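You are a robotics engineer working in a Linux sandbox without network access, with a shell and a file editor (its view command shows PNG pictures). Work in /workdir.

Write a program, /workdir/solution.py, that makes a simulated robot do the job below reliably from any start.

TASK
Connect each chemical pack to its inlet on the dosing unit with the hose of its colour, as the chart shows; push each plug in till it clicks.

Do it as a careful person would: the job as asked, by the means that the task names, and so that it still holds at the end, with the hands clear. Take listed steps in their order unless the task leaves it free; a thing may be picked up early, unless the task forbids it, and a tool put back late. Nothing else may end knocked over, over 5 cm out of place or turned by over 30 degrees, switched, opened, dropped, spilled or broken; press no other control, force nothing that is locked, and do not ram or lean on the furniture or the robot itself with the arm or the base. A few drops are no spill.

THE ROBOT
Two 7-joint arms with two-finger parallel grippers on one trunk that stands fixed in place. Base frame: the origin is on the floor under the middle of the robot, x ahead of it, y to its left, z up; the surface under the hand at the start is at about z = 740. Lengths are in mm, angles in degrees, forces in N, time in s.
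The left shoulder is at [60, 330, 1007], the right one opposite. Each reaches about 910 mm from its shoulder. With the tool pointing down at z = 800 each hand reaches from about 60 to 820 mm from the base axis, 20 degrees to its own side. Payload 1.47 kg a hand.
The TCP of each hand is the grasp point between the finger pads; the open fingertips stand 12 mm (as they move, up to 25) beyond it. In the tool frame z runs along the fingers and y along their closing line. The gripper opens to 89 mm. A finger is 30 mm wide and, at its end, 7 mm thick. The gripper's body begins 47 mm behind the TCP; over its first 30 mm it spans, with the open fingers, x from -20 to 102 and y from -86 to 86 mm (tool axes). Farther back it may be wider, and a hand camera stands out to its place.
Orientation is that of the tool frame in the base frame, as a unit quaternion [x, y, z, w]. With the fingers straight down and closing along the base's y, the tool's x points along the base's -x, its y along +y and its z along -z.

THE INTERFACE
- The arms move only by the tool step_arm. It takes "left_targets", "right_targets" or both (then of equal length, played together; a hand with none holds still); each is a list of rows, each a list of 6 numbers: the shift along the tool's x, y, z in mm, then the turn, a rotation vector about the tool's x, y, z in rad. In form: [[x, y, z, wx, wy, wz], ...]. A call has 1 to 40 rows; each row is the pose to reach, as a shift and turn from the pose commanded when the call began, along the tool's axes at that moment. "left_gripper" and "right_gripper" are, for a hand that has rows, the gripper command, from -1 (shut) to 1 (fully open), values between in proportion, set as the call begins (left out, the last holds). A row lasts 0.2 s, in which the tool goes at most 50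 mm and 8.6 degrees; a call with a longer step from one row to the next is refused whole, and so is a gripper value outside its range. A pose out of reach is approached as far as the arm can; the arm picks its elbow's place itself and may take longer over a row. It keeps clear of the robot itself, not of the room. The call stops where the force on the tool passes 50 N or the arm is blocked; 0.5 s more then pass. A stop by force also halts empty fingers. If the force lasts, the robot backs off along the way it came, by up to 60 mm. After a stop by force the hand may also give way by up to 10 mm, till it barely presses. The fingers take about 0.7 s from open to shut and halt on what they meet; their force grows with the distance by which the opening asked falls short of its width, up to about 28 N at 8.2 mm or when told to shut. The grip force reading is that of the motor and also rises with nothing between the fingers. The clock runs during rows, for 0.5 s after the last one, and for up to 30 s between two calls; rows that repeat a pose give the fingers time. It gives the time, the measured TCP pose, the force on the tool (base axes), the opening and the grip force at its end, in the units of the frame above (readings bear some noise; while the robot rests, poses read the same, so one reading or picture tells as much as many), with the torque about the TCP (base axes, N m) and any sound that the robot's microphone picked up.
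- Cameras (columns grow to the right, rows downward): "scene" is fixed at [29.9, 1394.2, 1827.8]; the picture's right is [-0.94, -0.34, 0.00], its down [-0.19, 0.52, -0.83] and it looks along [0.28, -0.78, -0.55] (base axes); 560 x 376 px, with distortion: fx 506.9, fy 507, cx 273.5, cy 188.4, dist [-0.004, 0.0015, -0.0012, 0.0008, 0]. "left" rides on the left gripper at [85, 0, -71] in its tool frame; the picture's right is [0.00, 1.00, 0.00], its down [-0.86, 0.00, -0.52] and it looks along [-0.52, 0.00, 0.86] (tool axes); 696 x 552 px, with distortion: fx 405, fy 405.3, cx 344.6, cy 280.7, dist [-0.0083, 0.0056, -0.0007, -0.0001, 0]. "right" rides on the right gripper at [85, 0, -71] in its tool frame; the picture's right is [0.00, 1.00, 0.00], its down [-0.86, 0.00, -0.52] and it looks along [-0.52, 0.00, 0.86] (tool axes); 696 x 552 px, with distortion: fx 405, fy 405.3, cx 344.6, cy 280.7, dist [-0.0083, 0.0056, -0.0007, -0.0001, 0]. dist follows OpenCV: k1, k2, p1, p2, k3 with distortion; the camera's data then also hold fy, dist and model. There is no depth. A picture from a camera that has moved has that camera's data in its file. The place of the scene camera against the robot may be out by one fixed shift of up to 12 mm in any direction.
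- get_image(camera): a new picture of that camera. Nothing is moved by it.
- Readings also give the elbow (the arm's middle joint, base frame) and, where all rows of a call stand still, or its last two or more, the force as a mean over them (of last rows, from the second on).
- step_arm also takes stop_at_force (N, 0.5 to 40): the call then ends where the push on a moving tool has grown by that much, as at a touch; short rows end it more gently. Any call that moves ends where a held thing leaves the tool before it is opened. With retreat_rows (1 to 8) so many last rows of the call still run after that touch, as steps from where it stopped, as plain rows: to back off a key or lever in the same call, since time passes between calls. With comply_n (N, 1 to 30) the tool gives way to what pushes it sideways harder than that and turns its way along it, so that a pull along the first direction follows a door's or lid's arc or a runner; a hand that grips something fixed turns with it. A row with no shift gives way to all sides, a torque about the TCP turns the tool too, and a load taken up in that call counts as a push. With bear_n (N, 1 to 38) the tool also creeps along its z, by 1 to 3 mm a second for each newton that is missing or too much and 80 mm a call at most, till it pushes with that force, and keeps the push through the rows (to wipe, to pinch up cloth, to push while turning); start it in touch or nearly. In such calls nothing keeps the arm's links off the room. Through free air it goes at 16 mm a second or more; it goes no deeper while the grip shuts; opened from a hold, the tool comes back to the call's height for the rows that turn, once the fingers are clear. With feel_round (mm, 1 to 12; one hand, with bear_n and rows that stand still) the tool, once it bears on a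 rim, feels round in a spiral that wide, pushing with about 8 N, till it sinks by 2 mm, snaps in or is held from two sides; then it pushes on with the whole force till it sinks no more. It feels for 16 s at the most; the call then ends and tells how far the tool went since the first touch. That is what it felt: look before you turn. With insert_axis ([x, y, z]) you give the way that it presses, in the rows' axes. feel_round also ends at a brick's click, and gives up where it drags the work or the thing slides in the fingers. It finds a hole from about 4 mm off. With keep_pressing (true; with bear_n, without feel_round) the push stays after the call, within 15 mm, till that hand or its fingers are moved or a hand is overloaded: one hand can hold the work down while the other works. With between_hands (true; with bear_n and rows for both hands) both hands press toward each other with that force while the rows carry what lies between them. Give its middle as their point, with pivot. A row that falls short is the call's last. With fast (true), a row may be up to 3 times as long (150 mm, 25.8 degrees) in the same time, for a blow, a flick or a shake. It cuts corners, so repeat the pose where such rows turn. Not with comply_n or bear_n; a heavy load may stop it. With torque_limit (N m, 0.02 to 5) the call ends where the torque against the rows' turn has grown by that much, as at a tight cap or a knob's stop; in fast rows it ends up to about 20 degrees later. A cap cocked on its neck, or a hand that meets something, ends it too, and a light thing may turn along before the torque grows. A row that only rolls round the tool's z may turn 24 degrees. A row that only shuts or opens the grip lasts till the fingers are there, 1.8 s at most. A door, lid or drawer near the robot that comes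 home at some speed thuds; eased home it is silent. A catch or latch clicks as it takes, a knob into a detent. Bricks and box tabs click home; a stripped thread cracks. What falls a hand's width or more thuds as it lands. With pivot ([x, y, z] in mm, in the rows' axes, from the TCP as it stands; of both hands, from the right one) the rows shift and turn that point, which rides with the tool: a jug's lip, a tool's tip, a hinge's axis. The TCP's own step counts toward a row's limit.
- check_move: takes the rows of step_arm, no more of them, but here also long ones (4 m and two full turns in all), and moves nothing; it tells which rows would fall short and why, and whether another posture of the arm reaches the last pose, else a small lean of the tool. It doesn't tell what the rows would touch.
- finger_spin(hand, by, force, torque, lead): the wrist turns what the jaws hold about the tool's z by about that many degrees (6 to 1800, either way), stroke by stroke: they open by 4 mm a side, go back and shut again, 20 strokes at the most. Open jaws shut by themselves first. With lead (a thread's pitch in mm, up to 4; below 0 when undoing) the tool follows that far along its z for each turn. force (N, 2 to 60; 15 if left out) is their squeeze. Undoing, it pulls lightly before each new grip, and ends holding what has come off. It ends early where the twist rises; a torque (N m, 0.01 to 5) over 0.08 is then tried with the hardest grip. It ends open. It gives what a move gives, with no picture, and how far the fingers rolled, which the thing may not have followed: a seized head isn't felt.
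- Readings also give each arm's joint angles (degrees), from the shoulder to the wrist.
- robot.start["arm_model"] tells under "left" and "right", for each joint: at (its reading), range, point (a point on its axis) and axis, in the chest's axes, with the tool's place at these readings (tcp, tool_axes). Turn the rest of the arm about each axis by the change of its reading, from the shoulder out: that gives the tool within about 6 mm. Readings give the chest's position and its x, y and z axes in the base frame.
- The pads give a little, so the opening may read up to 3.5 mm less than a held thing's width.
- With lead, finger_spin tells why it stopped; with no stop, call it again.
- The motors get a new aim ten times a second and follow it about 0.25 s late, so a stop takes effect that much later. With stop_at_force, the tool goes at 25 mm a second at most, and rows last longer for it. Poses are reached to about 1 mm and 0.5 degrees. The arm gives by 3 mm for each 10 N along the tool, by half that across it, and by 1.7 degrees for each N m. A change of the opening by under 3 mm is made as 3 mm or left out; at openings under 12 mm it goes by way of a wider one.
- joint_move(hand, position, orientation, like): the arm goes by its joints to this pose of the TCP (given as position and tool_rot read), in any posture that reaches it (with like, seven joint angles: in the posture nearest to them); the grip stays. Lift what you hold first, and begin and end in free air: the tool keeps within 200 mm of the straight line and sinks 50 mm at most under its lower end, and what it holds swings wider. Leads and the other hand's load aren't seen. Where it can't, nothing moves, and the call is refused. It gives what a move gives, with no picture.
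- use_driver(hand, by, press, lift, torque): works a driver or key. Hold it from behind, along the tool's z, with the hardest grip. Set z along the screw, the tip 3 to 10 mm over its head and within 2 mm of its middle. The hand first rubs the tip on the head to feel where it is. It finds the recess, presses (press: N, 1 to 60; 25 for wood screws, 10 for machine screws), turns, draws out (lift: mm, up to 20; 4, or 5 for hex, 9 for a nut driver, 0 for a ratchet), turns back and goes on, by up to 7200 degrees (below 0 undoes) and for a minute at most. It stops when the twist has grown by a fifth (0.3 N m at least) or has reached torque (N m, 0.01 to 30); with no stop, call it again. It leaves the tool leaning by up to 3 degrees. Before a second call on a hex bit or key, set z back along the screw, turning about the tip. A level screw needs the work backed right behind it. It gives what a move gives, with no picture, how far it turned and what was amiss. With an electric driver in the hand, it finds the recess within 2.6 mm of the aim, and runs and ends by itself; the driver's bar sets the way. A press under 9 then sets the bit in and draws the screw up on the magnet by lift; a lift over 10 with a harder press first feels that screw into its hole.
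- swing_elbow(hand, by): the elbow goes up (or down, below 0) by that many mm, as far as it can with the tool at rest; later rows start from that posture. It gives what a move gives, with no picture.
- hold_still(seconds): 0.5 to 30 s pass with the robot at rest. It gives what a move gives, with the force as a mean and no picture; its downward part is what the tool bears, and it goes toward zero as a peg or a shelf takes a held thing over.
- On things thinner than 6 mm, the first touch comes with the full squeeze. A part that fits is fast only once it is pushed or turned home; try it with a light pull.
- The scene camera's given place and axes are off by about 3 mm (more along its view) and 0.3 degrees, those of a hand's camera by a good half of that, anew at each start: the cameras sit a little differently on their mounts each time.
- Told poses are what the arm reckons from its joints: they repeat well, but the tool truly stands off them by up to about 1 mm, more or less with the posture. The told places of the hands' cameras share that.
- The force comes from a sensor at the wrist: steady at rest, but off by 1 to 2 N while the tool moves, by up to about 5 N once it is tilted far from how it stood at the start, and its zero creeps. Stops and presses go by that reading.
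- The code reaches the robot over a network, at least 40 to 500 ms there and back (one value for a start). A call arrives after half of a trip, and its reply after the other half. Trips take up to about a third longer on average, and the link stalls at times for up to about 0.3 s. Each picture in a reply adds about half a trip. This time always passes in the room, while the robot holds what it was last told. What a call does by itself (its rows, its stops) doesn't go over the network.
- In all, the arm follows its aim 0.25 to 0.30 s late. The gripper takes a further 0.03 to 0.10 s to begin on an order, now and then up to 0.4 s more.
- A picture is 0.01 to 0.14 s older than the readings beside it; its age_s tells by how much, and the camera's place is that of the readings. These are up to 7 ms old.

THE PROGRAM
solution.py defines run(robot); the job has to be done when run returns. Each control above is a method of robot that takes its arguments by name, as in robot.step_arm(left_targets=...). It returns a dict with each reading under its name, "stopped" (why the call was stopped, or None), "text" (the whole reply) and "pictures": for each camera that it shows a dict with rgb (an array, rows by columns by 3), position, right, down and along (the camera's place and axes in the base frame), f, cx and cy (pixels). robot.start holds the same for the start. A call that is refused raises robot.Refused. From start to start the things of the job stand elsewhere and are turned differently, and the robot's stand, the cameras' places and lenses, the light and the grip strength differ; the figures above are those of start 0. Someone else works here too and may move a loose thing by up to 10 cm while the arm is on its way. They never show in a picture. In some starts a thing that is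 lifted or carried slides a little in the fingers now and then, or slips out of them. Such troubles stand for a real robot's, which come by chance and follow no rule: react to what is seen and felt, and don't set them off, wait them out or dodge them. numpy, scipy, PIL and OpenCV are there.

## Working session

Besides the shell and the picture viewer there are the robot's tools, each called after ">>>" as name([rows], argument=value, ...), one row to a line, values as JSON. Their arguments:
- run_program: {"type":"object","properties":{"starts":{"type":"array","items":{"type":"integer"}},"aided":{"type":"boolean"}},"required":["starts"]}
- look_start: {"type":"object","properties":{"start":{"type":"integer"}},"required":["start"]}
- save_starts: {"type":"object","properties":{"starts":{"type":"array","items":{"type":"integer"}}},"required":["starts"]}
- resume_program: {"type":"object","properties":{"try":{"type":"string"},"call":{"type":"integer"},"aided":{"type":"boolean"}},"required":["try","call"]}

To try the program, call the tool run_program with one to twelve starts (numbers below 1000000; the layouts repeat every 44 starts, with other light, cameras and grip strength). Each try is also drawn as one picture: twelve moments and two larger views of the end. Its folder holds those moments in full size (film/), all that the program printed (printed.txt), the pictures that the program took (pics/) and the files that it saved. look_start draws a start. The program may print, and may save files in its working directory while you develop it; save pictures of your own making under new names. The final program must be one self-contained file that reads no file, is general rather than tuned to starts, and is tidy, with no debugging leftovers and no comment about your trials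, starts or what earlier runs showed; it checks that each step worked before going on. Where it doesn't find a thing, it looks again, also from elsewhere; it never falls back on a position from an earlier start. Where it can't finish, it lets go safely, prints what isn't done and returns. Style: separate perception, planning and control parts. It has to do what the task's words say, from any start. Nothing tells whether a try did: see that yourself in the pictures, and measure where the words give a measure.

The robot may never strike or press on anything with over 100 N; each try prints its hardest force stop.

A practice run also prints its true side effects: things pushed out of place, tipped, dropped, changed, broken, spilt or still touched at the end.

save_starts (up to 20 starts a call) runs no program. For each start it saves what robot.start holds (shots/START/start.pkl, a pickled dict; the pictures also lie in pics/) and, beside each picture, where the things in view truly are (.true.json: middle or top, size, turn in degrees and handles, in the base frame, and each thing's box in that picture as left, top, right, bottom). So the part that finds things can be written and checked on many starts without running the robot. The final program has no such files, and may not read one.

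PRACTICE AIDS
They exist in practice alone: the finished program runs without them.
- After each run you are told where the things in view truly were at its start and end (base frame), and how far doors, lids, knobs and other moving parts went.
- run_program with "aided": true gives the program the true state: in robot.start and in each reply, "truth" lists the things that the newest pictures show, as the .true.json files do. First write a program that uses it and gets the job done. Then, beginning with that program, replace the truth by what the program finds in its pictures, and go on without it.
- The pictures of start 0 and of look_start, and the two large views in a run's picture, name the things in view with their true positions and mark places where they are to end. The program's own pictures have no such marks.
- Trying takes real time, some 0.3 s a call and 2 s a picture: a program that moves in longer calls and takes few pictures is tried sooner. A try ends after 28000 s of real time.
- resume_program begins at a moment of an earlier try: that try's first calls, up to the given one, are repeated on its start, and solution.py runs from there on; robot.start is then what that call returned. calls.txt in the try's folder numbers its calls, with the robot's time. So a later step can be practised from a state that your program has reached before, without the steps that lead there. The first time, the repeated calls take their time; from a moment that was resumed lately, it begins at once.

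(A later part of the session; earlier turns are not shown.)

>>> run_program(starts=[1,5,21,28,23,10,12,13,17,29])

```text
start 1: the program ran to its end; ended at 740 s after 370 calls; force stops 0; side effects: none; picture: runs/012_start1/film.png
truly, at the start (base frame, mm): red hose middle [380.0, -141.0, 744.0]; red hose plug middle [325.0, 146.0, 749.0], turned 62.0 degrees; red hose plug middle [417.0, -429.0, 749.0], turned 23.0 degrees; blue hose middle [393.0, 60.0, 745.0]; blue hose plug middle [432.0, 349.0, 749.0], turned 175.0 degrees; blue hose plug middle [311.0, -219.0, 749.0], turned -25.0 degrees; green hose middle [494.0, 16.0, 745.0]; green hose plug middle [526.0, 304.0, 749.0], turned -14.0 degrees; green hose plug middle [474.0, -276.0, 749.0], turned 159.0 degrees; yellow hose middle [499.0, 91.0, 747.0]; yellow hose plug middle [456.0, 379.0, 749.0], turned -74.0 degrees; yellow hose plug middle [528.0, -200.0, 749.0], turned 0.0 degrees; detergent pack middle [635.0, 165.0, 825.0], turned -90.0 degrees; sanitiser pack middle [635.0, -245.0, 825.0], turned -90.0 degrees; descaler pack middle [635.0, 275.0, 825.0], turned -90.0 degrees
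truly, at the end (base frame, mm): red hose middle [406.0, 52.0, 764.0]; red hose plug middle [550.0, 165.0, 790.0], turned -117.0 degrees; red hose plug middle [549.0, -70.0, 790.0], turned -3.0 degrees; blue hose middle [407.0, -241.0, 765.0]; blue hose plug middle [549.0, -130.0, 790.0], turned 89.0 degrees; blue hose plug middle [549.0, -355.0, 790.0], turned 90.0 degrees; green hose middle [414.0, -98.0, 768.0]; green hose plug middle [549.0, 50.0, 790.0], turned 38.0 degrees; green hose plug middle [550.0, -245.0, 790.0], turned 172.0 degrees; yellow hose middle [414.0, 130.0, 764.0]; yellow hose plug middle [550.0, 275.0, 790.0], turned 91.0 degrees; yellow hose plug middle [549.0, -10.0, 790.0], turned 89.0 degrees; sanitiser pack middle [636.0, -245.0, 825.0], turned -90.0 degrees; rinse aid pack middle [636.0, -355.0, 825.0], turned -90.0 degrees; detergent pack middle [636.0, 165.0, 825.0], turned -90.0 degrees; descaler pack middle [636.0, 275.0, 825.0], turned -90.0 degrees
All four hoses are connected; all eight plugs clicked.
calls 370 real 1245 s

start 5: the program ran to its end; ended at 673 s after 326 calls; force stops 0; side effects: none; picture: runs/012_start5/film.png
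truly, at the start (base frame, mm): red hose middle [368.0, -62.0, 746.0]; red hose plug middle [412.0, 224.0, 749.0], turned 166.0 degrees; red hose plug middle [366.0, -354.0, 749.0], turned -1.0 degrees; blue hose middle [273.0, 45.0, 744.0]; blue hose plug middle [256.0, 338.0, 749.0], turned 155.0 degrees; blue hose plug middle [292.0, -247.0, 749.0], turned 41.0 degrees; green hose middle [430.0, 82.0, 744.0]; green hose plug middle [440.0, 375.0, 749.0], turned 121.0 degrees; green hose plug middle [420.0, -211.0, 749.0], turned 62.0 degrees; yellow hose middle [326.0, 32.0, 744.0]; yellow hose plug middle [375.0, 307.0, 749.0], turned 4.0 degrees; yellow hose plug middle [175.0, -192.0, 696.0], turned 134.0 degrees; sanitiser pack middle [585.0, -195.0, 825.0], turned -90.0 degrees; detergent pack middle [585.0, 215.0, 825.0], turned -90.0 degrees; rinse aid pack middle [585.0, -305.0, 825.0], turned -90.0 degrees; descaler pack middle [585.0, 325.0, 825.0], turned -90.0 degrees
truly, at the end (base frame, mm): red hose middle [362.0, 119.0, 764.0]; red hose plug middle [500.0, 215.0, 790.0], turned 90.0 degrees; red hose plug middle [499.0, -20.0, 790.0], turned 89.0 degrees; blue hose middle [357.0, -189.0, 764.0]; blue hose plug middle [499.0, -80.0, 790.0], turned 131.0 degrees; blue hose plug middle [499.0, -305.0, 790.0], turned 163.0 degrees; green hose middle [365.0, -44.0, 764.0]; green hose plug middle [499.0, 100.0, 790.0], turned -33.0 degrees; green hose plug middle [500.0, -195.0, 790.0], turned -179.0 degrees; yellow hose middle [362.0, 168.0, 767.0]; yellow hose plug middle [500.0, 325.0, 790.0], turned -90.0 degrees; yellow hose plug middle [499.0, 40.0, 790.0], turned -90.0 degrees; sanitiser pack middle [586.0, -195.0, 825.0], turned -90.0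 degrees; rinse aid pack middle [586.0, -305.0, 825.0], turned -90.0 degrees; detergent pack middle [586.0, 215.0, 825.0], turned -90.0 degrees; descaler pack middle [586.0, 325.0, 825.0], turned -90.0 degrees
All four hoses are connected; all eight plugs clicked.
calls 326 real 1271 s

start 21: the program ran to its end; ended at 818 s after 442 calls; force stops 0; side effects: none; picture: runs/012_start21/film.png
truly, at the start (base frame, mm): red hose middle [424.0, -65.0, 745.0]; red hose plug middle [352.0, 219.0, 749.0], turned 34.0 degrees; red hose plug middle [460.0, -353.0, 749.0], turned 13.0 degrees; blue hose middle [267.0, -65.0, 744.0]; blue hose plug middle [273.0, 229.0, 749.0], turned 169.0 degrees; blue hose plug middle [262.0, -357.0, 749.0], turned 15.0 degrees; green hose middle [488.0, -225.0, 744.0]; green hose plug middle [488.0, 67.0, 749.0], turned 137.0 degrees; green hose plug middle [496.0, -518.0, 749.0], turned 74.0 degrees; yellow hose middle [451.0, 43.0, 744.0]; yellow hose plug middle [442.0, 334.0, 749.0], turned -177.0 degrees; yellow hose plug middle [472.0, -246.0, 750.0], turned 4.0 degrees; detergent pack middle [585.0, 115.0, 825.0], turned -90.0 degrees; descaler pack middle [585.0, 225.0, 825.0], turned -90.0 degrees; sanitiser pack middle [585.0, -295.0, 825.0], turned -90.0 degrees; rinse aid pack middle [585.0, -405.0, 825.0], turned -90.0 degrees
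truly, at the end (base frame, mm): red hose middle [360.0, -7.0, 760.0]; red hose plug middle [500.0, 115.0, 790.0], turned -93.0 degrees; red hose plug middle [499.0, -120.0, 790.0], turned 78.0 degrees; blue hose middle [399.0, -222.0, 768.0]; blue hose plug middle [499.0, -180.0, 790.0], turned 10.0 degrees; blue hose plug middle [500.0, -404.0, 790.0], turned -164.0 degrees; green hose middle [395.0, -111.0, 768.0]; green hose plug middle [499.0, 0.0, 790.0], turned 89.0 degrees; green hose plug middle [500.0, -294.0, 790.0], turned 90.0 degrees; yellow hose middle [379.0, 48.0, 764.0]; yellow hose plug middle [500.0, 225.0, 790.0], turned -2.0 degrees; yellow hose plug middle [499.0, -60.0, 790.0], turned 102.0 degrees; sanitiser pack middle [586.0, -295.0, 825.0], turned -90.0 degrees; rinse aid pack middle [586.0, -405.0, 825.0], turned -90.0 degrees; detergent pack middle [586.0, 115.0, 825.0], turned -90.0 degrees; descaler pack middle [586.0, 225.0, 825.0], turned -90.0 degrees
Trying anew: a move through the air was stopped
All four hoses are connected; all eight plugs clicked.
calls 442 real 1444 s

start 28: the program ran to its end; ended at 1018 s after 576 calls; force stops 0; side effects: none; picture: runs/012_start28/film.png
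truly, at the start (base frame, mm): red hose middle [466.0, -147.0, 744.0]; red hose plug middle [473.0, 144.0, 756.0], turned 101.0 degrees; red hose plug middle [470.0, -440.0, 749.0], turned 13.0 degrees; blue hose middle [287.0, 109.0, 744.0]; blue hose plug middle [276.0, 402.0, 749.0], turned 136.0 degrees; blue hose plug middle [301.0, -183.0, 749.0], turned 18.0 degrees; green hose middle [446.0, -70.0, 746.0]; green hose plug middle [461.0, 216.0, 749.0], turned 10.0 degrees; green hose plug middle [343.0, -340.0, 749.0], turned 150.0 degrees; yellow hose middle [399.0, 153.0, 744.0]; yellow hose plug middle [457.0, 433.0, 749.0], turned 149.0 degrees; yellow hose plug middle [250.0, -92.0, 749.0], turned -135.0 degrees; detergent pack middle [585.0, 215.0, 825.0], turned -90.0 degrees
truly, at the end (base frame, mm): red hose middle [370.0, 53.0, 766.0]; red hose plug middle [500.0, 215.0, 790.0], turned 36.0 degrees; red hose plug middle [499.0, -20.0, 790.0], turned -164.0 degrees; blue hose middle [319.0, -20.0, 753.0]; blue hose plug middle [406.0, -83.0, 778.0], turned 16.0 degrees; blue hose plug middle [360.0, -221.0, 749.0], turned -148.0 degrees; green hose middle [369.0, -24.0, 764.0]; green hose plug middle [499.0, 100.0, 790.0], turned 27.0 degrees; green hose plug middle [500.0, -194.0, 790.0], turned -101.0 degrees; yellow hose middle [362.0, 177.0, 764.0]; yellow hose plug middle [500.0, 325.0, 790.0], turned -11.0 degrees; yellow hose plug middle [499.0, 40.0, 790.0], turned -174.0 degrees; rinse aid pack middle [586.0, -305.0, 825.0], turned -90.0 degrees; descaler pack middle [586.0, 325.0, 825.0], turned -90.0 degrees; sanitiser pack middle [586.0, -195.0, 825.0], turned -90.0 degrees; detergent pack middle [586.0, 215.0, 825.0], turned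 -90.0 degrees
Trying anew: a move through the air was stopped
Trying anew: a move through the air was stopped
Trying anew: a move through the air was stopped
Not done: the blue hose at its pack
calls 576 real 1746 s

start 23: the program ran to its end; ended at 759 s after 438 calls; force stops 0; side effects: none; picture: runs/012_start23/film.png
truly, at the start (base frame, mm): red hose middle [421.0, -133.0, 744.0]; red hose plug middle [480.0, 150.0, 749.0], turned 53.0 degrees; red hose plug middle [412.0, -425.0, 749.0], turned 24.0 degrees; blue hose middle [311.0, -30.0, 744.0]; blue hose plug middle [271.0, 260.0, 749.0], turned 178.0 degrees; blue hose plug middle [353.0, -320.0, 749.0], turned 24.0 degrees; green hose middle [422.0, 107.0, 745.0]; green hose plug middle [407.0, 398.0, 749.0], turned 171.0 degrees; green hose plug middle [480.0, -179.0, 749.0], turned -22.0 degrees; yellow hose middle [391.0, -19.0, 744.0]; yellow hose plug middle [385.0, 274.0, 749.0], turned 144.0 degrees; yellow hose plug middle [397.0, -312.0, 749.0], turned 156.0 degrees; detergent pack middle [585.0, 215.0, 825.0], turned -90.0 degrees
truly, at the end (base frame, mm): red hose middle [363.0, 79.0, 765.0]; red hose plug middle [500.0, 215.0, 790.0], turned 90.0 degrees; red hose plug middle [499.0, -20.0, 790.0], turned 90.0 degrees; blue hose middle [364.0, -159.0, 765.0]; blue hose plug middle [499.0, -80.0, 790.0], turned 51.0 degrees; blue hose plug middle [495.0, -304.0, 789.0], turned -171.0 degrees; green hose middle [366.0, -48.0, 762.0]; green hose plug middle [499.0, 100.0, 790.0], turned -7.0 degrees; green hose plug middle [500.0, -195.0, 789.0], turned -158.0 degrees; yellow hose middle [362.0, 181.0, 765.0]; yellow hose plug middle [499.0, 325.0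, 790.0], turned 104.0 degrees; yellow hose plug middle [499.0, 40.0, 790.0], turned -43.0 degrees; detergent pack middle [586.0, 215.0, 825.0], turned -90.0 degrees; sanitiser pack middle [586.0, -195.0, 825.0], turned -90.0 degrees; descaler pack middle [586.0, 325.0, 825.0], turned -90.0 degrees; rinse aid pack middle [586.0, -305.0, 825.0], turned -90.0 degrees
Trying anew: the red plug has slid too far in the fingers
Not done: the blue hose at its pack
calls 438 real 1470 s

start 10: the program ran to its end; ended at 710 s after 359 calls; force stops 0; side effects: none; picture: runs/012_start10/film.png
truly, at the start (base frame, mm): red hose middle [462.0, -84.0, 745.0]; red hose plug middle [532.0, 200.0, 749.0], turned -102.0 degrees; red hose plug middle [404.0, -372.0, 749.0], turned 139.0 degrees; blue hose middle [360.0, 69.0, 744.0]; blue hose plug middle [402.0, 360.0, 749.0], turned 162.0 degrees; blue hose plug middle [319.0, -221.0, 749.0], turned 8.0 degrees; green hose middle [515.0, -17.0, 744.0]; green hose plug middle [490.0, 274.0, 749.0], turned 167.0 degrees; green hose plug middle [526.0, -309.0, 749.0], turned 38.0 degrees; yellow hose middle [428.0, 49.0, 744.0]; yellow hose plug middle [455.0, 341.0, 749.0], turned 165.0 degrees; yellow hose plug middle [402.0, -243.0, 749.0], turned 20.0 degrees; detergent pack middle [635.0, 165.0, 825.0], turned -90.0 degrees; sanitiser pack middle [635.0, -245.0, 825.0], turned -90.0 degrees; descaler pack middle [635.0, 275.0, 825.0], turned -90.0 degrees
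truly, at the end (base frame, mm): red hose middle [409.0, 59.0, 767.0]; red hose plug middle [549.0, 165.0, 790.0], turned 89.0 degrees; red hose plug middle [549.0, -70.0, 790.0], turned 90.0 degrees; blue hose middle [449.0, -168.0, 776.0]; blue hose plug middle [549.0, -129.0, 790.0], turned 103.0 degrees; blue hose plug middle [549.0, -354.0, 790.0], turned -81.0 degrees; green hose middle [415.0, -97.0, 763.0]; green hose plug middle [549.0, 50.0, 790.0], turned 59.0 degrees; green hose plug middle [550.0, -245.0, 790.0], turned -159.0 degrees; yellow hose middle [422.0, 102.0, 764.0]; yellow hose plug middle [549.0, -10.0, 791.0], turned 25.0 degrees; sanitiser pack middle [636.0, -245.0, 825.0], turned -90.0 degrees; rinse aid pack middle [636.0, -355.0, 825.0], turned -90.0 degrees; detergent pack middle [636.0, 165.0, 825.0], turned -90.0 degrees; descaler pack middle [636.0, 275.0, 825.0], turned -90.0 degrees
All four hoses are connected; all eight plugs clicked.
calls 359 real 1299 s

start 12: the program ran to its end; ended at 694 s after 370 calls; force stops 0; side effects: none; picture: runs/012_start12/film.png
truly, at the start (base frame, mm): red hose middle [385.0, 70.0, 744.0]; red hose plug middle [330.0, 357.0, 749.0], turned -5.0 degrees; red hose plug middle [446.0, -216.0, 749.0], turned 5.0 degrees; blue hose middle [287.0, 73.0, 744.0]; blue hose plug middle [274.0, 366.0, 749.0], turned 173.0 degrees; blue hose plug middle [304.0, -219.0, 749.0], turned 64.0 degrees; green hose middle [365.0, -62.0, 745.0]; green hose plug middle [240.0, 197.0, 750.0], turned -77.0 degrees; green hose plug middle [429.0, -345.0, 749.0], turned 19.0 degrees; yellow hose middle [441.0, 165.0, 744.0]; yellow hose plug middle [430.0, 458.0, 749.0], turned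 172.0 degrees; yellow hose plug middle [452.0, -128.0, 749.0], turned 28.0 degrees; sanitiser pack middle [585.0, -195.0, 825.0], turned -90.0 degrees; detergent pack middle [585.0, 215.0, 825.0], turned -90.0 degrees; rinse aid pack middle [585.0, -305.0, 825.0], turned -90.0 degrees
truly, at the end (base frame, mm): red hose middle [359.0, 85.0, 762.0]; red hose plug middle [500.0, 215.0, 790.0], turned -46.0 degrees; red hose plug middle [499.0, -20.0, 790.0], turned -88.0 degrees; blue hose middle [374.0, -143.0, 763.0]; blue hose plug middle [497.0, -79.0, 790.0], turned 82.0 degrees; blue hose plug middle [500.0, -304.0, 790.0], turned 152.0 degrees; green hose middle [364.0, -48.0, 763.0]; green hose plug middle [499.0, 100.0, 790.0], turned -7.0 degrees; green hose plug middle [500.0, -195.0, 790.0], turned -180.0 degrees; yellow hose middle [362.0, 178.0, 765.0]; yellow hose plug middle [500.0, 325.0, 790.0], turned -85.0 degrees; yellow hose plug middle [499.0, 40.0, 790.0], turned 28.0 degrees; sanitiser pack middle [586.0, -195.0, 825.0], turned -90.0 degrees; rinse aid pack middle [586.0, -305.0, 825.0], turned -90.0 degrees; detergent pack middle [586.0, 215.0, 825.0], turned -90.0 degrees; descaler pack middle [586.0, 325.0, 825.0], turned -90.0 degrees
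Trying anew: a move through the air was stopped
All four hoses are connected; all eight plugs clicked.
calls 370 real 1289 s

start 13: the program ran to its end; ended at 1046 s after 549 calls; force stops 0; side effects: none; picture: runs/012_start13/film.png
truly, at the start (base frame, mm): red hose middle [434.0, -155.0, 745.0]; red hose plug middle [483.0, 134.0, 749.0], turned -139.0 degrees; red hose plug middle [392.0, -444.0, 749.0], turned 64.0 degrees; blue hose middle [292.0, -102.0, 744.0]; blue hose plug middle [261.0, 189.0, 749.0], turned 177.0 degrees; blue hose plug middle [325.0, -393.0, 749.0], turned 22.0 degrees; green hose middle [445.0, -53.0, 745.0]; green hose plug middle [401.0, 235.0, 749.0], turned -44.0 degrees; green hose plug middle [452.0, -343.0, 749.0], turned -3.0 degrees; yellow hose middle [438.0, 91.0, 744.0]; yellow hose plug middle [477.0, 380.0, 749.0], turned 154.0 degrees; yellow hose plug middle [396.0, -198.0, 749.0], turned 135.0 degrees; detergent pack middle [585.0, 165.0, 825.0], turned -90.0 degrees; sanitiser pack middle [585.0, -245.0, 825.0], turned -90.0 degrees; descaler pack middle [585.0, 275.0, 825.0], turned -90.0 degrees; rinse aid pack middle [585.0, -355.0, 825.0], turned -90.0 degrees
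truly, at the end (base frame, mm): red hose middle [358.0, 61.0, 760.0]; red hose plug middle [500.0, 165.0, 790.0], turned 177.0 degrees; red hose plug middle [499.0, -70.0, 790.0], turned 22.0 degrees; blue hose middle [397.0, -170.0, 773.0]; blue hose plug middle [499.0, -129.0, 790.0], turned 70.0 degrees; blue hose plug middle [500.0, -354.0, 790.0], turned -155.0 degrees; green hose middle [366.0, -98.0, 762.0]; green hose plug middle [499.0, 50.0, 790.0], turned -80.0 degrees; green hose plug middle [500.0, -245.0, 790.0], turned -151.0 degrees; yellow hose middle [371.0, 102.0, 765.0]; yellow hose plug middle [495.0, 275.0, 789.0], turned 36.0 degrees; yellow hose plug middle [499.0, -10.0, 791.0], turned 88.0 degrees; sanitiser pack middle [586.0, -245.0, 825.0], turned -90.0 degrees; detergent pack middle [586.0, 165.0, 825.0], turned -90.0 degrees; rinse aid pack middle [586.0, -355.0, 825.0], turned -90.0 degrees; descaler pack middle [586.0, 275.0, 825.0], turned -90.0 degrees
Trying anew: the red hose cannot be pinched there
Trying anew: the yellow plug has slid too far in the fingers
Not done: the yellow hose at its pack
calls 549 real 1760 s

start 17: the program ran to its end; ended at 715 s after 429 calls; force stops 0; side effects: none; picture: runs/012_start17/film.png
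truly, at the start (base frame, mm): red hose middle [332.0, -37.0, 745.0]; red hose plug middle [272.0, 249.0, 749.0], turned -89.0 degrees; red hose plug middle [364.0, -326.0, 749.0], turned 15.0 degrees; blue hose middle [320.0, 157.0, 744.0]; blue hose plug middle [367.0, 445.0, 749.0], turned 167.0 degrees; blue hose plug middle [241.0, -124.0, 749.0], turned 34.0 degrees; green hose middle [455.0, -9.0, 744.0]; green hose plug middle [433.0, 284.0, 749.0], turned 174.0 degrees; green hose plug middle [478.0, -301.0, 749.0], turned 17.0 degrees; yellow hose middle [342.0, 19.0, 746.0]; yellow hose plug middle [382.0, 308.0, 749.0], turned 178.0 degrees; yellow hose plug middle [280.0, -267.0, 749.0], turned 31.0 degrees; sanitiser pack middle [585.0, -195.0, 825.0], turned -90.0 degrees; rinse aid pack middle [585.0, -305.0, 825.0], turned -90.0 degrees; detergent pack middle [585.0, 215.0, 825.0], turned -90.0 degrees
truly, at the end (base frame, mm): red hose middle [357.0, 98.0, 766.0]; red hose plug middle [500.0, 215.0, 790.0], turned 90.0 degrees; red hose plug middle [499.0, -20.0, 790.0], turned 90.0 degrees; blue hose middle [355.0, -189.0, 763.0]; blue hose plug middle [499.0, -80.0, 790.0], turned -39.0 degrees; blue hose plug middle [495.0, -305.0, 789.0], turned 174.0 degrees; green hose middle [366.0, -50.0, 762.0]; green hose plug middle [499.0, 100.0, 790.0], turned 17.0 degrees; green hose plug middle [500.0, -195.0, 790.0], turned 133.0 degrees; yellow hose middle [362.0, 179.0, 763.0]; yellow hose plug middle [500.0, 325.0, 790.0], turned 24.0 degrees; yellow hose plug middle [499.0, 40.0, 790.0], turned 70.0 degrees; sanitiser pack middle [586.0, -195.0, 825.0], turned -90.0 degrees; detergent pack middle [586.0, 215.0, 825.0], turned -90.0 degrees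; rinse aid pack middle [586.0, -305.0, 825.0], turned -90.0 degrees; descaler pack middle [586.0, 325.0, 825.0], turned -90.0 degrees
Trying anew: the fingers came down on something
Not done: the blue hose at its pack
calls 429 real 1292 s

start 29: the program ran to its end; ended at 945 s after 431 calls; force stops 0; side effects: none; picture: runs/012_start29/film.png
truly, at the start (base frame, mm): red hose middle [421.0, -151.0, 746.0]; red hose plug middle [485.0, 134.0, 749.0], turned 166.0 degrees; red hose plug middle [384.0, -441.0, 749.0], turned -4.0 degrees; blue hose middle [252.0, 33.0, 744.0]; blue hose plug middle [252.0, 326.0, 749.0], turned 171.0 degrees; blue hose plug middle [254.0, -260.0, 749.0], turned 16.0 degrees; green hose middle [436.0, -67.0, 745.0]; green hose plug middle [430.0, 225.0, 749.0], turned 177.0 degrees; green hose plug middle [471.0, -358.0, 750.0], turned 11.0 degrees; yellow hose middle [352.0, -120.0, 744.0]; yellow hose plug middle [367.0, 173.0, 749.0], turned 167.0 degrees; yellow hose plug middle [338.0, -412.0, 749.0], turned 25.0 degrees; detergent pack middle [585.0, 165.0, 825.0], turned -90.0 degrees; descaler pack middle [585.0, 275.0, 825.0], turned -90.0 degrees
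truly, at the end (base frame, mm): red hose middle [357.0, 40.0, 765.0]; red hose plug middle [500.0, 165.0, 790.0], turned 102.0 degrees; red hose plug middle [499.0, -70.0, 790.0], turned 0.0 degrees; blue hose middle [357.0, -240.0, 764.0]; blue hose plug middle [499.0, -130.0, 790.0], turned -173.0 degrees; blue hose plug middle [500.0, -355.0, 790.0], turned 150.0 degrees; green hose middle [365.0, -94.0, 764.0]; green hose plug middle [499.0, 50.0, 790.0], turned 23.0 degrees; green hose plug middle [500.0, -245.0, 790.0], turned 179.0 degrees; yellow hose middle [362.0, 131.0, 764.0]; yellow hose plug middle [500.0, 275.0, 790.0], turned 16.0 degrees; yellow hose plug middle [499.0, -10.0, 790.0], turned 74.0 degrees; sanitiser pack middle [586.0, -245.0, 825.0], turned -90.0 degrees; rinse aid pack middle [586.0, -355.0, 825.0], turned -90.0 degrees; detergent pack middle [586.0, 165.0, 825.0], turned -90.0 degrees; descaler pack middle [586.0, 275.0, 825.0], turned -90.0 degrees
Trying anew: the red hose cannot be pinched there
Trying anew: the red hose cannot be pinched there
Trying anew: the green plug has slid too far in the fingers
All four hoses are connected; all eight plugs clicked.
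calls 431 real 1607 s
```

```bash
cd /workdir && cat dev/show.sh; for s in 17 23 13; do echo == $s; grep -n '< push entered\|press_again\|check_socket\|TROUBLE' runs/012_start$s/log.txt | cut -c1-120 | head -20; done
```

```text
#!/bin/bash
# show.sh run from to
awk -v a=$2 -v b=$3 '{n=substr($1,2)+0; if(n>=a&&n<=b) print}' /workdir/runs/$1/log.txt | sed 's/stopped in row/STOP/; s/ ([a-z]* hand): the force on the tool changed by as much as was asked.*comm[^;]*//; s/ J [-0-9 ]* t/ t/' | cut -c1-${4:-150}
== 17
36:#32 TROUBLE the fingers came down on something
460:#342 < push entered depth 8.97 F [-31.9 0.2 6.6]
467:#348 > press_again (blue-pack@[510.0 -305.1 790.1]:entered)
472:#352 < check_socket 7.00
488:#365 < push entered depth 10.75 F [-30.5 -1.6 2.1]
495:#371 > press_again (blue-pack@[510.0 -305.1 790.1]:entered)
498:#373 < check_socket 5.75
515:#387 < push entered depth 13.04 F [-31.3 -2.5 3.5]
522:#393 > press_again (blue-pack@[510.0 -305.1 790.1]:entered)
525:#395 < check_socket 5.75
541:#408 < push entered depth 11.85 F [-30.3 -2.1 2.9]
== 23
302:#224 TROUBLE the red plug has slid too far in the fingers
396:#292 < push entered depth 9.80 F [-32.9 0.7 7.8]
403:#298 > press_again (blue-pack@[508.9 -305.0 788.8]:entered)
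408:#302 < check_socket 6.00
425:#316 < push entered depth 11.24 F [-30.2 0.5 2.1]
432:#322 > press_again (blue-pack@[508.9 -305.0 788.8]:entered)
435:#324 < check_socket 4.00
450:#336 < push entered depth 11.99 F [-30.4 0.7 4.8]
457:#342 > press_again (blue-pack@[508.9 -305.0 788.8]:entered)
460:#344 < check_socket 4.00
475:#356 < push entered depth 12.04 F [-30.1 -2.0 4.5]
== 13
81:#62 TROUBLE the red hose cannot be pinched there
436:#322 TROUBLE the yellow plug has slid too far in the fingers
525:#385 < push entered depth 12.60 F [-31.3 2.4 7.4]
543:#401 < push entered depth 10.66 F [-33.2 -4.7 3.9]
550:#407 > press_again (yellow-pack@[507.8 275.3 789.1]:entered)
555:#411 < check_socket 2.75
572:#425 < push entered depth 13.12 F [-32.4 1.0 7.4]
579:#431 > press_again (yellow-pack@[507.8 275.3 789.1]:entered)
582:#433 < check_socket 2.25
598:#446 < push entered depth 12.78 F [-31.2 1.4 7.4]
605:#452 > press_again (yellow-pack@[507.8 275.3 789.1]:entered)
608:#454 < check_socket 3.25
625:#468 < push entered depth 13.08 F [-32.8 1.6 7.1]
632:#474 > press_again (yellow-inlet@[509.4 -9.7 789.8]:entered)
637:#478 < check_socket 3.00
655:#493 < push entered depth 13.93 F [-30.8 -5.3 1.4]
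662:#499 > press_again (yellow-inlet@[509.4 -9.7 789.8]:entered)
665:#501 < check_socket 3.50
684:#517 < push entered depth 18.43 F [-25.6 -3.0 -2.2]
691:#523 > press_again (yellow-inlet@[509.4 -9.7 789.8]:entered)
```

```bash
cd /workdir && dev/show.sh 012_start17 312 366 140 | grep -v 'fit\|descend'; grep -h '< push clicked' runs/012_*/log.txt | awk '{printf "%s/%s ", $6, $8}' | tr -d '['
```

```text
#312    . l 7 P(471.3 -80.2 810.8|0.2 26.2 0.1) F [-1.7 -0.2 0.2] o17.6 t570/1071 STOP 7
#313    . l 2 P(471.6 -80.0 810.6|-0.2 26.5 -0.3) F [-5.1 2.1 1.3] o17.6 t571/1073  
#314    . l 2 P(472.4 -80.2 810.6|0.1 26.2 -0.0) F [-7.2 3.1 2.6] o17.6 t572/1075  
#315    . l 2 P(473.7 -80.2 810.8|-0.1 26.1 0.0) F [-8.1 1.7 1.2] o17.6 t573/1077  
#316    . l 2 P(476.7 -80.1 810.9|-0.1 26.1 0.0) F [-7.4 1.8 0.4] o17.6 t574/1079  
#316 < push empty depth 7.21 F [-6.2 2.2 0.1]
#316 > enter (Hold(right blue-pack@[510.0 -305.1 790.1]:empty P(-1.8 0.0 24.6|-0.0 -26.9 0.0)))
#317    . r 3 P(466.3 -304.6 812.1|0.3 26.8 -0.3) F [-0.4 -0.3 -0.2] o17.6 t577/1087  
#318    . r 7 P(470.2 -304.2 811.2|0.4 27.1 -0.3) F [-0.6 -0.2 0.9] o17.6 t578/1091 STOP 5
#319    . r 2 P(470.9 -304.3 811.2|-0.1 26.9 0.1) F [-3.9 0.1 2.5] o17.6 t580/1094  
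#320    . r 2 P(471.8 -304.4 811.3|0.0 26.7 0.1) F [-7.0 0.4 3.7] o17.6 t580/1096  
#321    . r 2 P(474.0 -304.3 811.0|-0.1 26.3 0.1) F [-3.2 -0.2 -2.9] o17.6 t582/1098  
#322    . r 2 P(475.5 -304.6 810.4|0.2 26.8 -0.1) F [-7.9 -0.7 1.8] o17.6 t583/1099  
#323    . r 2 P(475.8 -304.9 810.0|0.4 26.6 -0.1) F [-14.0 0.3 4.5] o17.6 t584/1102  
#324    . r 2 P(477.1 -304.6 809.2|-0.1 26.5 -0.2) F [-14.3 -0.2 2.2] o17.6 t585/1104  
#324 < push empty depth 7.67 F [-13.9 0.1 2.4]
#324 > press_home (Hold(left blue-inlet@[509.7 -80.1 788.9]:entered P(-1.5 0.0 24.7|-0.0 -26.3 0.0)))
#325    . l 2 P(476.7 -80.1 811.0|-0.1 26.0 0.1) F [-4.4 1.3 0.8] o17.6 t586/1106  
#326    . l 2 P(476.8 -80.2 811.0|-0.1 25.9 0.1) F [-7.8 2.1 1.9] o17.6 t587/1108  
#327    . l 2 P(477.2 -80.4 810.8|0.2 26.1 -0.1) F [-10.6 2.6 2.8] o17.6 t588/1110  
#328    . l 2 P(477.7 -80.5 810.9|0.1 26.1 0.1) F [-13.3 3.7 2.6] o17.6 t589/1112  
#329    . l 2 P(478.3 -80.1 811.0|0.0 26.0 0.1) F [-15.4 3.6 3.2] o17.6 t590/1114  
#330    . l 2 P(478.8 -80.0 811.1|-0.1 25.8 0.1) F [-17.6 3.4 2.7] o17.6 t591/1116  
#331    . l 2 P(482.7 -80.0 810.7|0.0 26.2 -0.4) F [-13.6 2.5 1.0] o17.6 t592/1118  snap
#331 < push clicked depth 13.25 F [-12.4 2.9 0.7]
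#332    . l 2 P(482.7 -79.9 810.7|0.0 26.2 -0.5) F [-10.4 -0.2 -2.0] o17.6 t593/1120  
#333    . l 2 P(482.7 -79.7 810.7|-0.2 26.4 -0.7) F [-6.1 -2.6 -3.6] o17.6 t594/1122  
#334    . l 2 P(482.6 -79.8 810.6|0.0 26.5 -0.5) F [-5.3 -1.5 -2.3] o17.6 t595/1124  
#335    . l 2 P(482.6 -79.8 810.6|-0.0 26.6 -0.6) F [-5.4 -2.0 -2.4] o17.6 t596/1126  
#336    . l 3 P(482.3 -79.8 810.8|-0.2 26.5 -0.7) F [-1.1 -0.4 0.1] o27.7 t598/1130  
#337    . l 5 P(459.9 -78.1 865.2|0.3 27.2 -0.3) F [-0.8 -0.8 0.0] o27.7 t601/1134  
#337 > press_home (Hold(right blue-pack@[510.0 -305.1 790.1]:entered P(-1.8 0.0 24.6|-0.0 -26.9 0.0)))
#338    . r 2 P(477.3 -304.7 809.3|0.1 26.2 -0.0) F [-18.9 0.0 3.6] o17.6 t602/1135  
#339    . r 2 P(477.4 -304.9 809.1|0.2 26.4 0.2) F [-23.8 0.4 6.1] o17.6 t603/1138  
#340    . r 2 P(477.5 -305.0 808.7|0.3 26.6 0.2) F [-27.4 0.3 5.8] o17.6 t604/1140  
#341    . r 2 P(477.8 -304.8 808.6|-0.1 26.3 -0.2) F [-28.3 0.5 4.0] o17.6 t605/1142  
#342    . r 2 P(478.4 -304.8 808.3|0.1 26.5 -0.2) F [-32.3 -0.1 6.4] o17.6 t606/1144  
#342 < push entered depth 8.97 F [-31.9 0.2 6.6]
#343    . r 2 P(479.1 -304.8 813.1|0.1 27.2 -0.2) F [-11.0 0.6 -9.0] o17.6 t607/1146  
#344    . r 2 P(478.9 -304.7 813.2|-0.1 27.7 -0.2) F [-11.2 -0.5 -3.3] o17.6 t608/1149  
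#345    . r 2 P(478.9 -304.6 813.2|-0.2 27.7 -0.3) F [-5.0 -1.0 -9.0] o17.6 t609/1150  
#346    . r 2 P(478.7 -304.6 812.9|-0.4 28.2 -0.0) F [-10.7 -1.4 1.2] o17.6 t610/1152  
#347    . r 3 P(478.7 -304.6 812.9|-0.4 28.2 -0.0) F [-0.5 -0.3 0.1] o27.7 t612/1154  
#348    . r 5 P(478.8 -304.9 818.0|0.1 28.9 -0.0) F [-0.9 0.0 0.6] o27.7 t613/1155  
#348 > press_again (blue-pack@[510.0 -305.1 790.1]:entered)
#349    . l 5 P(460.0 -77.6 1030.7|0.4 27.2 -0.3) F [-1.0 -0.6 -0.6] o27.7 t615/1156  
#350    . l 15 P(330.7 420.8 1099.2|39.7 0.0 -0.3) F [-0.2 0.0 -0.2] o27.7 t618/1159  
#351    . r 2 P(467.3 -304.6 881.2|-0.3 26.3 0.3) F [-0.3 -0.3 0.3] o27.7 t621/1162  
#352 standoff 352 blue 7.00
#352 < check_socket 7.00
#353    . r 1 P(447.6 -304.2 865.3|0.2 26.1 0.1) F [-0.5 -0.2 0.2] o27.7 t622/1164  
#354    . r 11 P(470.8 -305.4 818.5|-0.0 26.1 0.0) F [-0.6 -0.4 0.1] o27.7 t625/1166  
#355    . r 6 P(474.3 -305.2 811.6|0.1 26.1 -0.1) F [-0.5 0.0 0.3] o27.7 t627/1168  
#356    . r 3 P(474.3 -305.2 811.6|0.1 26.0 -0.1) F [-0.6 -0.1 0.2] o17.6 t628/1170  
#356 > press_home (Hold(right blue-pack@[510.0 -305.1 790.1]:entered P(-3.8 0.0 25.7|-0.0 -26.0 0.0)))
#357    . r 2 P(474.3 -305.2 811.6|0.1 26.0 -0.1) F [-6.2 -0.4 3.9] o17.6 t629/1172  
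#358    . r 2 P(474.4 -305.0 811.3|-0.0 25.7 -0.1) F [-10.7 -1.9 4.6] o17.6 t630/1174  
#359    . r 2 P(474.5 -305.1 810.3|-0.2 25.4 0.2) F [-16.9 -2.3 6.7] o17.6 t631/1176  
#360    . r 2 P(474.7 -305.0 810.1|0.2 25.3 0.1) F [-20.0 -2.3 4.9] o17.6 t632/1178  
#361    . r 2 P(474.8 -304.9 809.7|0.2 25.5 0.3) F [-24.1 -2.6 7.3] o17.6 t633/1180  
#362    . r 2 P(475.3 -304.8 809.6|0.2 25.5 -0.1) F [-26.3 -2.2 4.3] o17.6 t634/1182  
#363    . r 2 P(476.3 -305.2 809.6|0.1 25.8 0.1) F [-27.8 -2.0 2.6] o17.6 t636/1184  
#364    . r 2 P(477.4 -305.1 809.4|0.1 25.7 0.1) F [-29.6 -1.9 3.8] o17.6 t637/1186  
#365    . r 2 P(478.3 -304.9 809.3|0.2 25.5 -0.2) F [-31.0 -1.6 2.4] o17.6 t638/1188  
#365 < push entered depth 10.75 F [-30.5 -1.6 2.1]
#366    . r 2 P(479.9 -305.2 812.7|0.2 26.2 -0.1) F [-14.0 -0.5 -5.7] o17.6 t639/1190  
13.22/-13.3 14.49/-8.7 13.95/-19.3 12.46/-12.6 15.81/-13.6 12.67/-11.8 12.36/-10.3 14.39/-12.3 14.97/-13.1 14.62/-8.9 15.73/-12.7 15.72/-12.5 16.46/-9.2 14.95/-14.4 14.29/-13.8 15.34/-12.1 13.20/-11.5 14.76/-14.2 15.39/-9.8 15.19/-11.9 14.18/-19.2 15.01/-14.2 13.68/-12.5 14.89/-11.1 14.95/-13.1 14.11/-9.6 14.95/-11.8 14.63/-10.3 13.32/-11.6 14.53/-11.0 13.99/-9.9 15.25/-10.0 12.71/-14.6 12.46/-10.4 14.69/-12.2 15.29/-12.1 12.90/-13.2 13.25/-12.4 14.61/-14.5 16.55/-11.5 15.15/-13.3 15.88/-11.9 15.62/-12.8 15.39/-12.0 15.96/-8.9 15.28/-10.8 13.84/-7.5 14.92/-11.6 13.34/-9.0 11.76/-13.7 14.12/-14.3 13.95/-9.5 11.89/-10.9 13.84/-11.3 15.23/-12.6 13.94/-13.8 15.10/-15.0 14.86/-11.7 15.25/-10.7 15.39/-12.9 12.05/-14.7 14.48/-11.7 17.68/-17.5 13.06/-11.6 14.26/-13.3 12.42/-10.2 13.15/-10.9 14.83/-9.1 15.91/-9.5 14.76/-12.7 16.74/-10.3 14.32/-13.8 15.69/-11.3 13.92/-9.0 15.44/-13.8 15.69/-10.2 
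```

```bash
cd /workdir && grep 'standoff\|held' runs/012_start17/log.txt | tail -22 | cut -c1-80 | head -14; cat dev/mont.py
```

```text
#95 held 95 yellow P(-0.1 0.0 -0.2|-0.0 0.5 -0.0)
#97 held 97 yellow P(0.2 0.0 0.6|0.0 1.0 0.0)
#155 held 155 green P(-0.1 0.0 -0.2|-0.0 0.5 0.0)
#157 held 157 green P(0.1 -0.0 0.4|0.0 0.5 -0.0)
#246 held 246 red P(0.1 -0.0 0.4|0.0 -1.0 0.0)
#248 held 248 red P(0.2 -0.0 0.6|-0.0 1.5 -0.0)
#308 held 308 blue P(-0.1 0.0 -0.4|-0.0 0.5 0.0)
#310 held 310 blue P(0.2 0.0 0.6|-0.0 1.0 -0.0)
#352 standoff 352 blue 7.00
#373 standoff 373 blue 5.75
#395 standoff 395 blue 5.75
import sys, cv2, numpy as np
run=sys.argv[1]; ns=[int(a) for a in sys.argv[2:]]
ims=[]
for n in ns:
    im=cv2.imread(f'/workdir/runs/{run}/p{n:03d}.png'); cv2.putText(im,str(n),(5,25),0,0.8,(0,0,255),2); ims.append(im)
cols=2 if len(ims)<=4 else 3
while len(ims)%cols: ims.append(ims[0]*0)
m=np.vstack([np.hstack(ims[i:i+cols]) for i in range(0,len(ims),cols)])
k=min(1,1400/m.shape[1]); m=cv2.resize(m,None,fx=k,fy=k,interpolation=cv2.INTER_AREA)
cv2.imwrite('/workdir/dev/m.png',m)
```

```bash
cd /workdir && cat > dev/t10.py <<'EOF'
import re,glob,sys,numpy as np
rows=[]
for f in sorted(sum((glob.glob('/workdir/runs/%s_*/log.txt'%a) for a in sys.argv[1:]),[])):
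    cur={}; act=None
    for l in open(f):
        m=re.search(r'> (enter|press_home) \(Hold\((\w)\w+ (\S+)@',l)
        if m:
            act=m[2]
            if m[1]=='enter': cur[act]=dict(name=m[3],tr=[])
            continue
        m=re.match(r'#\d+    \. (\w) \d+ P\((\S+) (\S+) (\S+)\|(\S+) (\S+) (\S+)\) F \[(\S+) (\S+) (\S+)\] o(\S+)',l)
        if m and m[1]==act and act in cur:
            c=cur[act]; v=[float(x) for x in m.groups()[1:]]
            if v[-1]>20 or 'snap' in l or v[6]<-30:
                ok='snap' in l; tr=np.array(c['tr']+([] if ok else [v])); 
                if len(tr)>1: rows.append((ok,f.split('/')[3],c['name'],tr[-1,2]-tr[0,2],tr[-1,1]-tr[0,1],tr[-1,6],tr[-1,7],tr[-1,8],tr[-1,0]-tr[0,0]-3,tr[0,0]))
                del cur[act]
            else: c['tr'].append(v)
ok=np.array([r[3:] for r in rows if r[0]])
print(len(ok),'ok: dz,dy,Fx,Fy,Fz,depth'); print(np.round(np.percentile(ok[:,:6],[0,5,25,50,75,95,100],axis=0),1))
for r in rows:
    if not r[0] or r[5]<-24: print(r[0],r[1],r[2],np.round(r[3:],1))
for n in sorted({r[2] for r in rows}): print(n,np.round(np.mean([r[3:9] for r in rows if r[2]==n],axis=0),1))
EOF
python3 dev/t10.py 011 012
```

```text
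132 ok: dz,dy,Fx,Fy,Fz,depth
[[ -0.6  -1.3 -24.4  -5.   -3.1   8. ]
 [ -0.5  -0.7 -19.5  -3.8   1.2   8.4]
 [ -0.1  -0.3 -17.7  -2.3   2.3   9.8]
 [  0.3   0.1 -16.6  -0.2   3.   10.7]
 [  0.6   0.5 -16.    1.5   3.7  11.7]
 [  1.    1.  -14.6   4.4   4.9  12.5]
 [  1.3   1.6  -8.8   5.9   7.8  13.7]]
True 011_start1 red-pack [ 4.000e-01 -2.000e-01 -2.440e+01  1.700e+00  5.000e+00  8.900e+00
  5.173e+02]
False 011_start28 blue-pack [-1.700e+00  0.000e+00 -3.370e+01  3.000e-01  7.500e+00  1.010e+01
  4.678e+02]
False 011_start6 red-pack [-1.700e+00 -3.000e-01 -3.100e+01 -2.100e+00  7.800e+00  1.110e+01
  4.672e+02]
False 012_start13 yellow-pack [-3.000e-01  1.000e-01 -3.100e+01  1.400e+00  7.500e+00  1.300e+01
  4.644e+02]
False 012_start13 yellow-inlet [ 7.30e+00 -3.00e-01 -3.01e+01 -3.70e+00  2.40e+00  1.05e+01  4.59e+02]
False 012_start17 blue-pack [-3.800e+00 -2.000e-01 -3.230e+01 -1.000e-01  6.400e+00  9.100e+00
  4.663e+02]
False 012_start23 blue-pack [-3.000e+00  3.000e-01 -3.250e+01  8.000e-01  7.900e+00  1.010e+01
  4.663e+02]
False 012_start28 blue-pack [ -2.1  -0.5 -33.5  -1.1   5.2  11.9 466. ]
blue-inlet [  0.5  -0.3 -17.2   4.    2.4   9.9]
blue-pack [ -0.5   0.2 -19.8  -1.1   4.   10.6]
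green-inlet [  0.3  -0.1 -16.8   1.7   3.5   9.9]
green-pack [  0.2   0.3 -16.   -1.3   2.8  11.3]
red-inlet [  0.4   0.5 -17.   -2.6   2.5  10.2]
red-pack [  0.3  -0.1 -18.3   0.9   4.1  11.1]
yellow-inlet [  0.8   0.3 -18.5  -3.5   2.5  10.1]
yellow-pack [  0.1  -0.  -17.4   0.9   3.2  11.8]
```

```bash
cd /workdir && dev/show.sh 012_start23 276 292 120 | grep -v 'fit\|descend' | grep ' r \|>' | cut -c1-90; dev/show.sh 012_start13 366 401 120 | grep -v 'fit\|descend'| cut -c1-90 | head -44; python3 - <<'EOF'
import cv2,numpy as np
ims=[cv2.imread(f'/workdir/runs/{r}/p{n}.png')[120:440,200:500] for r,n in(('012_start17',310),('012_start17',352),('012_start23',302),('012_start13',411))]
cv2.imwrite('/workdir/dev/m.png',cv2.resize(np.hstack(ims),None,fx=1.15,fy=1.15))
EOF
```

```text
#286 > press_home (Hold(right blue-pack@[508.9 -305.0 788.8]:entered P(-2.2 0.0 25.2|-0.0 
#287    . r 2 P(477.4 -304.5 809.5|-0.2 21.4 0.0) F [-14.6 0.2 4.2] o17.5 t544/1055  
#288    . r 2 P(477.4 -304.5 809.3|-0.3 21.7 -0.4) F [-22.2 0.2 8.2] o17.5 t545/1057  
#289    . r 2 P(477.7 -304.6 809.2|-0.4 21.6 -0.0) F [-25.4 0.9 8.6] o17.5 t546/1059  
#290    . r 2 P(477.9 -304.7 809.1|-0.1 21.3 0.1) F [-27.7 1.7 7.9] o17.5 t548/1061  
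#291    . r 2 P(478.7 -304.7 808.6|-0.1 21.6 0.0) F [-28.9 1.1 7.2] o17.5 t548/1063  
#292    . r 2 P(479.4 -304.5 808.5|-0.2 21.7 -0.1) F [-32.5 0.8 7.9] o17.5 t550/1065  
#366    . r 4 P(459.0 -9.6 797.7|0.3 43.7 -0.1) F [-1.2 -0.1 0.2] o18.8 t776/1423  
#367    . r 7 P(466.3 -9.9 797.5|0.3 43.5 -0.2) F [-4.8 -0.6 0.9] o18.8 t779/1429  
#368    . r 2 P(466.3 -9.5 797.2|0.3 43.4 -0.2) F [-9.2 -1.7 2.5] o18.8 t780/1432  
#369    . r 2 P(466.2 -9.5 796.6|0.1 43.7 0.1) F [-13.0 -1.6 2.4] o18.8 t781/1435  
#370    . r 2 P(466.2 -9.5 796.7|0.4 43.4 0.1) F [-15.6 -1.7 1.9] o18.8 t782/1437  
#370 < push empty depth 4.05 F [-14.4 -1.6 1.7]
#371    . r 2 P(466.3 -9.6 797.0|0.3 43.4 0.1) F [-9.0 0.3 -2.5] o18.8 t784/1440  
#372    . r 2 P(466.4 -9.4 798.0|0.3 43.5 0.0) F [-8.1 0.2 -1.3] o18.8 t785/1443  
#373    . r 2 P(466.3 -9.7 798.9|0.2 43.8 0.2) F [-5.0 0.9 -0.8] o18.8 t786/1445  
#374    . r 2 P(466.3 -9.7 798.9|0.2 43.8 0.2) F [-5.0 1.0 -0.8] o18.8 t787/1448  
#374 > feel_round (right, [1.0 0.0 0.0])
#375    . r 2 P(469.2 -9.9 804.1|0.4 45.4 0.2) F [-3.4 0.1 1.6] o18.8 t799/1480 STOP 2 (ri
#375 < push empty depth 7.28 F [-2.2 0.2 1.4]
#375 > press_home (Hold(left yellow-pack@[507.8 275.3 789.1]:entered P(-2.1 0.0 24.7|-0.0 
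#376    . l 2 P(476.4 274.9 810.7|0.3 24.7 0.3) F [-4.8 -0.5 2.2] o17.6 t800/1482  
#377    . l 2 P(477.2 274.8 810.8|0.3 24.6 0.3) F [-8.7 -0.3 4.5] o17.6 t802/1484  
#378    . l 2 P(477.9 275.0 811.0|0.2 24.5 -0.2) F [-10.5 -0.4 4.6] o17.6 t803/1486  
#379    . l 2 P(478.2 275.0 810.9|0.2 24.3 -0.0) F [-14.1 -0.3 5.3] o17.6 t804/1488  
#380    . l 2 P(479.4 274.8 810.0|0.4 24.2 0.2) F [-15.9 0.7 5.9] o17.6 t805/1491  
#381    . l 2 P(479.5 275.2 810.0|-0.0 24.2 0.0) F [-19.7 0.6 6.7] o17.6 t807/1493  
#382    . l 2 P(479.5 275.1 809.8|0.0 24.5 0.2) F [-21.3 -0.1 6.1] o17.6 t808/1496  
#383    . l 2 P(479.7 275.2 809.8|-0.1 24.2 0.2) F [-25.0 -0.3 7.0] o17.6 t809/1497  
#384    . l 2 P(480.0 275.0 809.8|0.3 24.5 -0.3) F [-28.1 -0.5 8.2] o17.6 t810/1500  
#385    . l 2 P(480.4 274.9 809.6|0.3 24.2 -0.1) F [-31.0 1.4 7.5] o17.6 t811/1503  
#385 < push entered depth 12.60 F [-31.3 2.4 7.4]
#386    . l 2 P(480.5 275.1 809.7|0.2 24.1 -0.2) F [-15.3 -1.7 -4.9] o17.6 t813/1505  
#387    . l 2 P(480.4 275.2 810.0|0.2 24.3 -0.3) F [-10.9 -2.3 -8.0] o17.6 t814/1508  
#388    . l 2 P(480.2 275.2 810.1|0.3 24.6 -0.3) F [-7.4 -2.4 -7.6] o17.6 t815/1510  
#389    . l 2 P(480.1 275.1 810.1|0.4 24.8 -0.3) F [-8.1 -0.3 -4.3] o17.6 t816/1511  
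#390    . l 3 P(480.0 275.0 810.2|0.4 24.8 -0.3) F [0.5 -0.9 0.3] o27.6 t818/1514  
#391    . l 6 P(461.2 276.3 872.0|0.5 26.2 -0.2) F [0.6 -0.6 0.4] o27.6 t820/1517  
#391 > press_home (Hold(right yellow-inlet@[509.4 -9.7 789.8]:entered P(-8.7 0.0 18.8|-0.0
#392    . r 2 P(469.9 -9.8 805.1|0.4 44.0 -0.0) F [-7.3 -1.3 2.7] o18.8 t822/1520  
#393    . r 2 P(470.2 -9.7 805.2|0.4 43.9 -0.0) F [-10.9 -2.4 4.3] o18.8 t823/1522  
#394    . r 2 P(470.5 -9.3 805.4|0.1 43.4 -0.0) F [-13.4 -1.9 3.0] o18.8 t824/1524  
#395    . r 2 P(471.0 -9.4 805.2|0.3 43.4 0.0) F [-16.9 -3.4 4.6] o18.8 t825/1527  
#396    . r 2 P(471.2 -9.7 805.1|0.4 43.6 -0.0) F [-19.7 -2.7 3.6] o18.8 t826/1529  
#397    . r 2 P(471.3 -9.8 805.2|0.3 43.5 -0.1) F [-21.0 -2.5 2.7] o18.8 t828/1531  
#398    . r 2 P(471.7 -9.8 805.3|0.5 43.3 -0.2) F [-23.9 -3.5 2.3] o18.8 t829/1533  
#399    . r 2 P(472.3 -9.8 804.9|0.2 43.6 0.2) F [-26.8 -3.4 2.6] o18.8 t830/1535  
#400    . r 2 P(472.5 -9.9 805.0|0.2 43.4 0.2) F [-30.1 -3.7 2.4] o18.8 t831/1536  
#401    . r 2 P(472.8 -9.9 804.9|0.5 43.5 -0.3) F [-34.4 -4.8 4.1] o18.8 t833/1538  
#401 < push entered depth 10.66 F [-33.2 -4.7 3.9]
```

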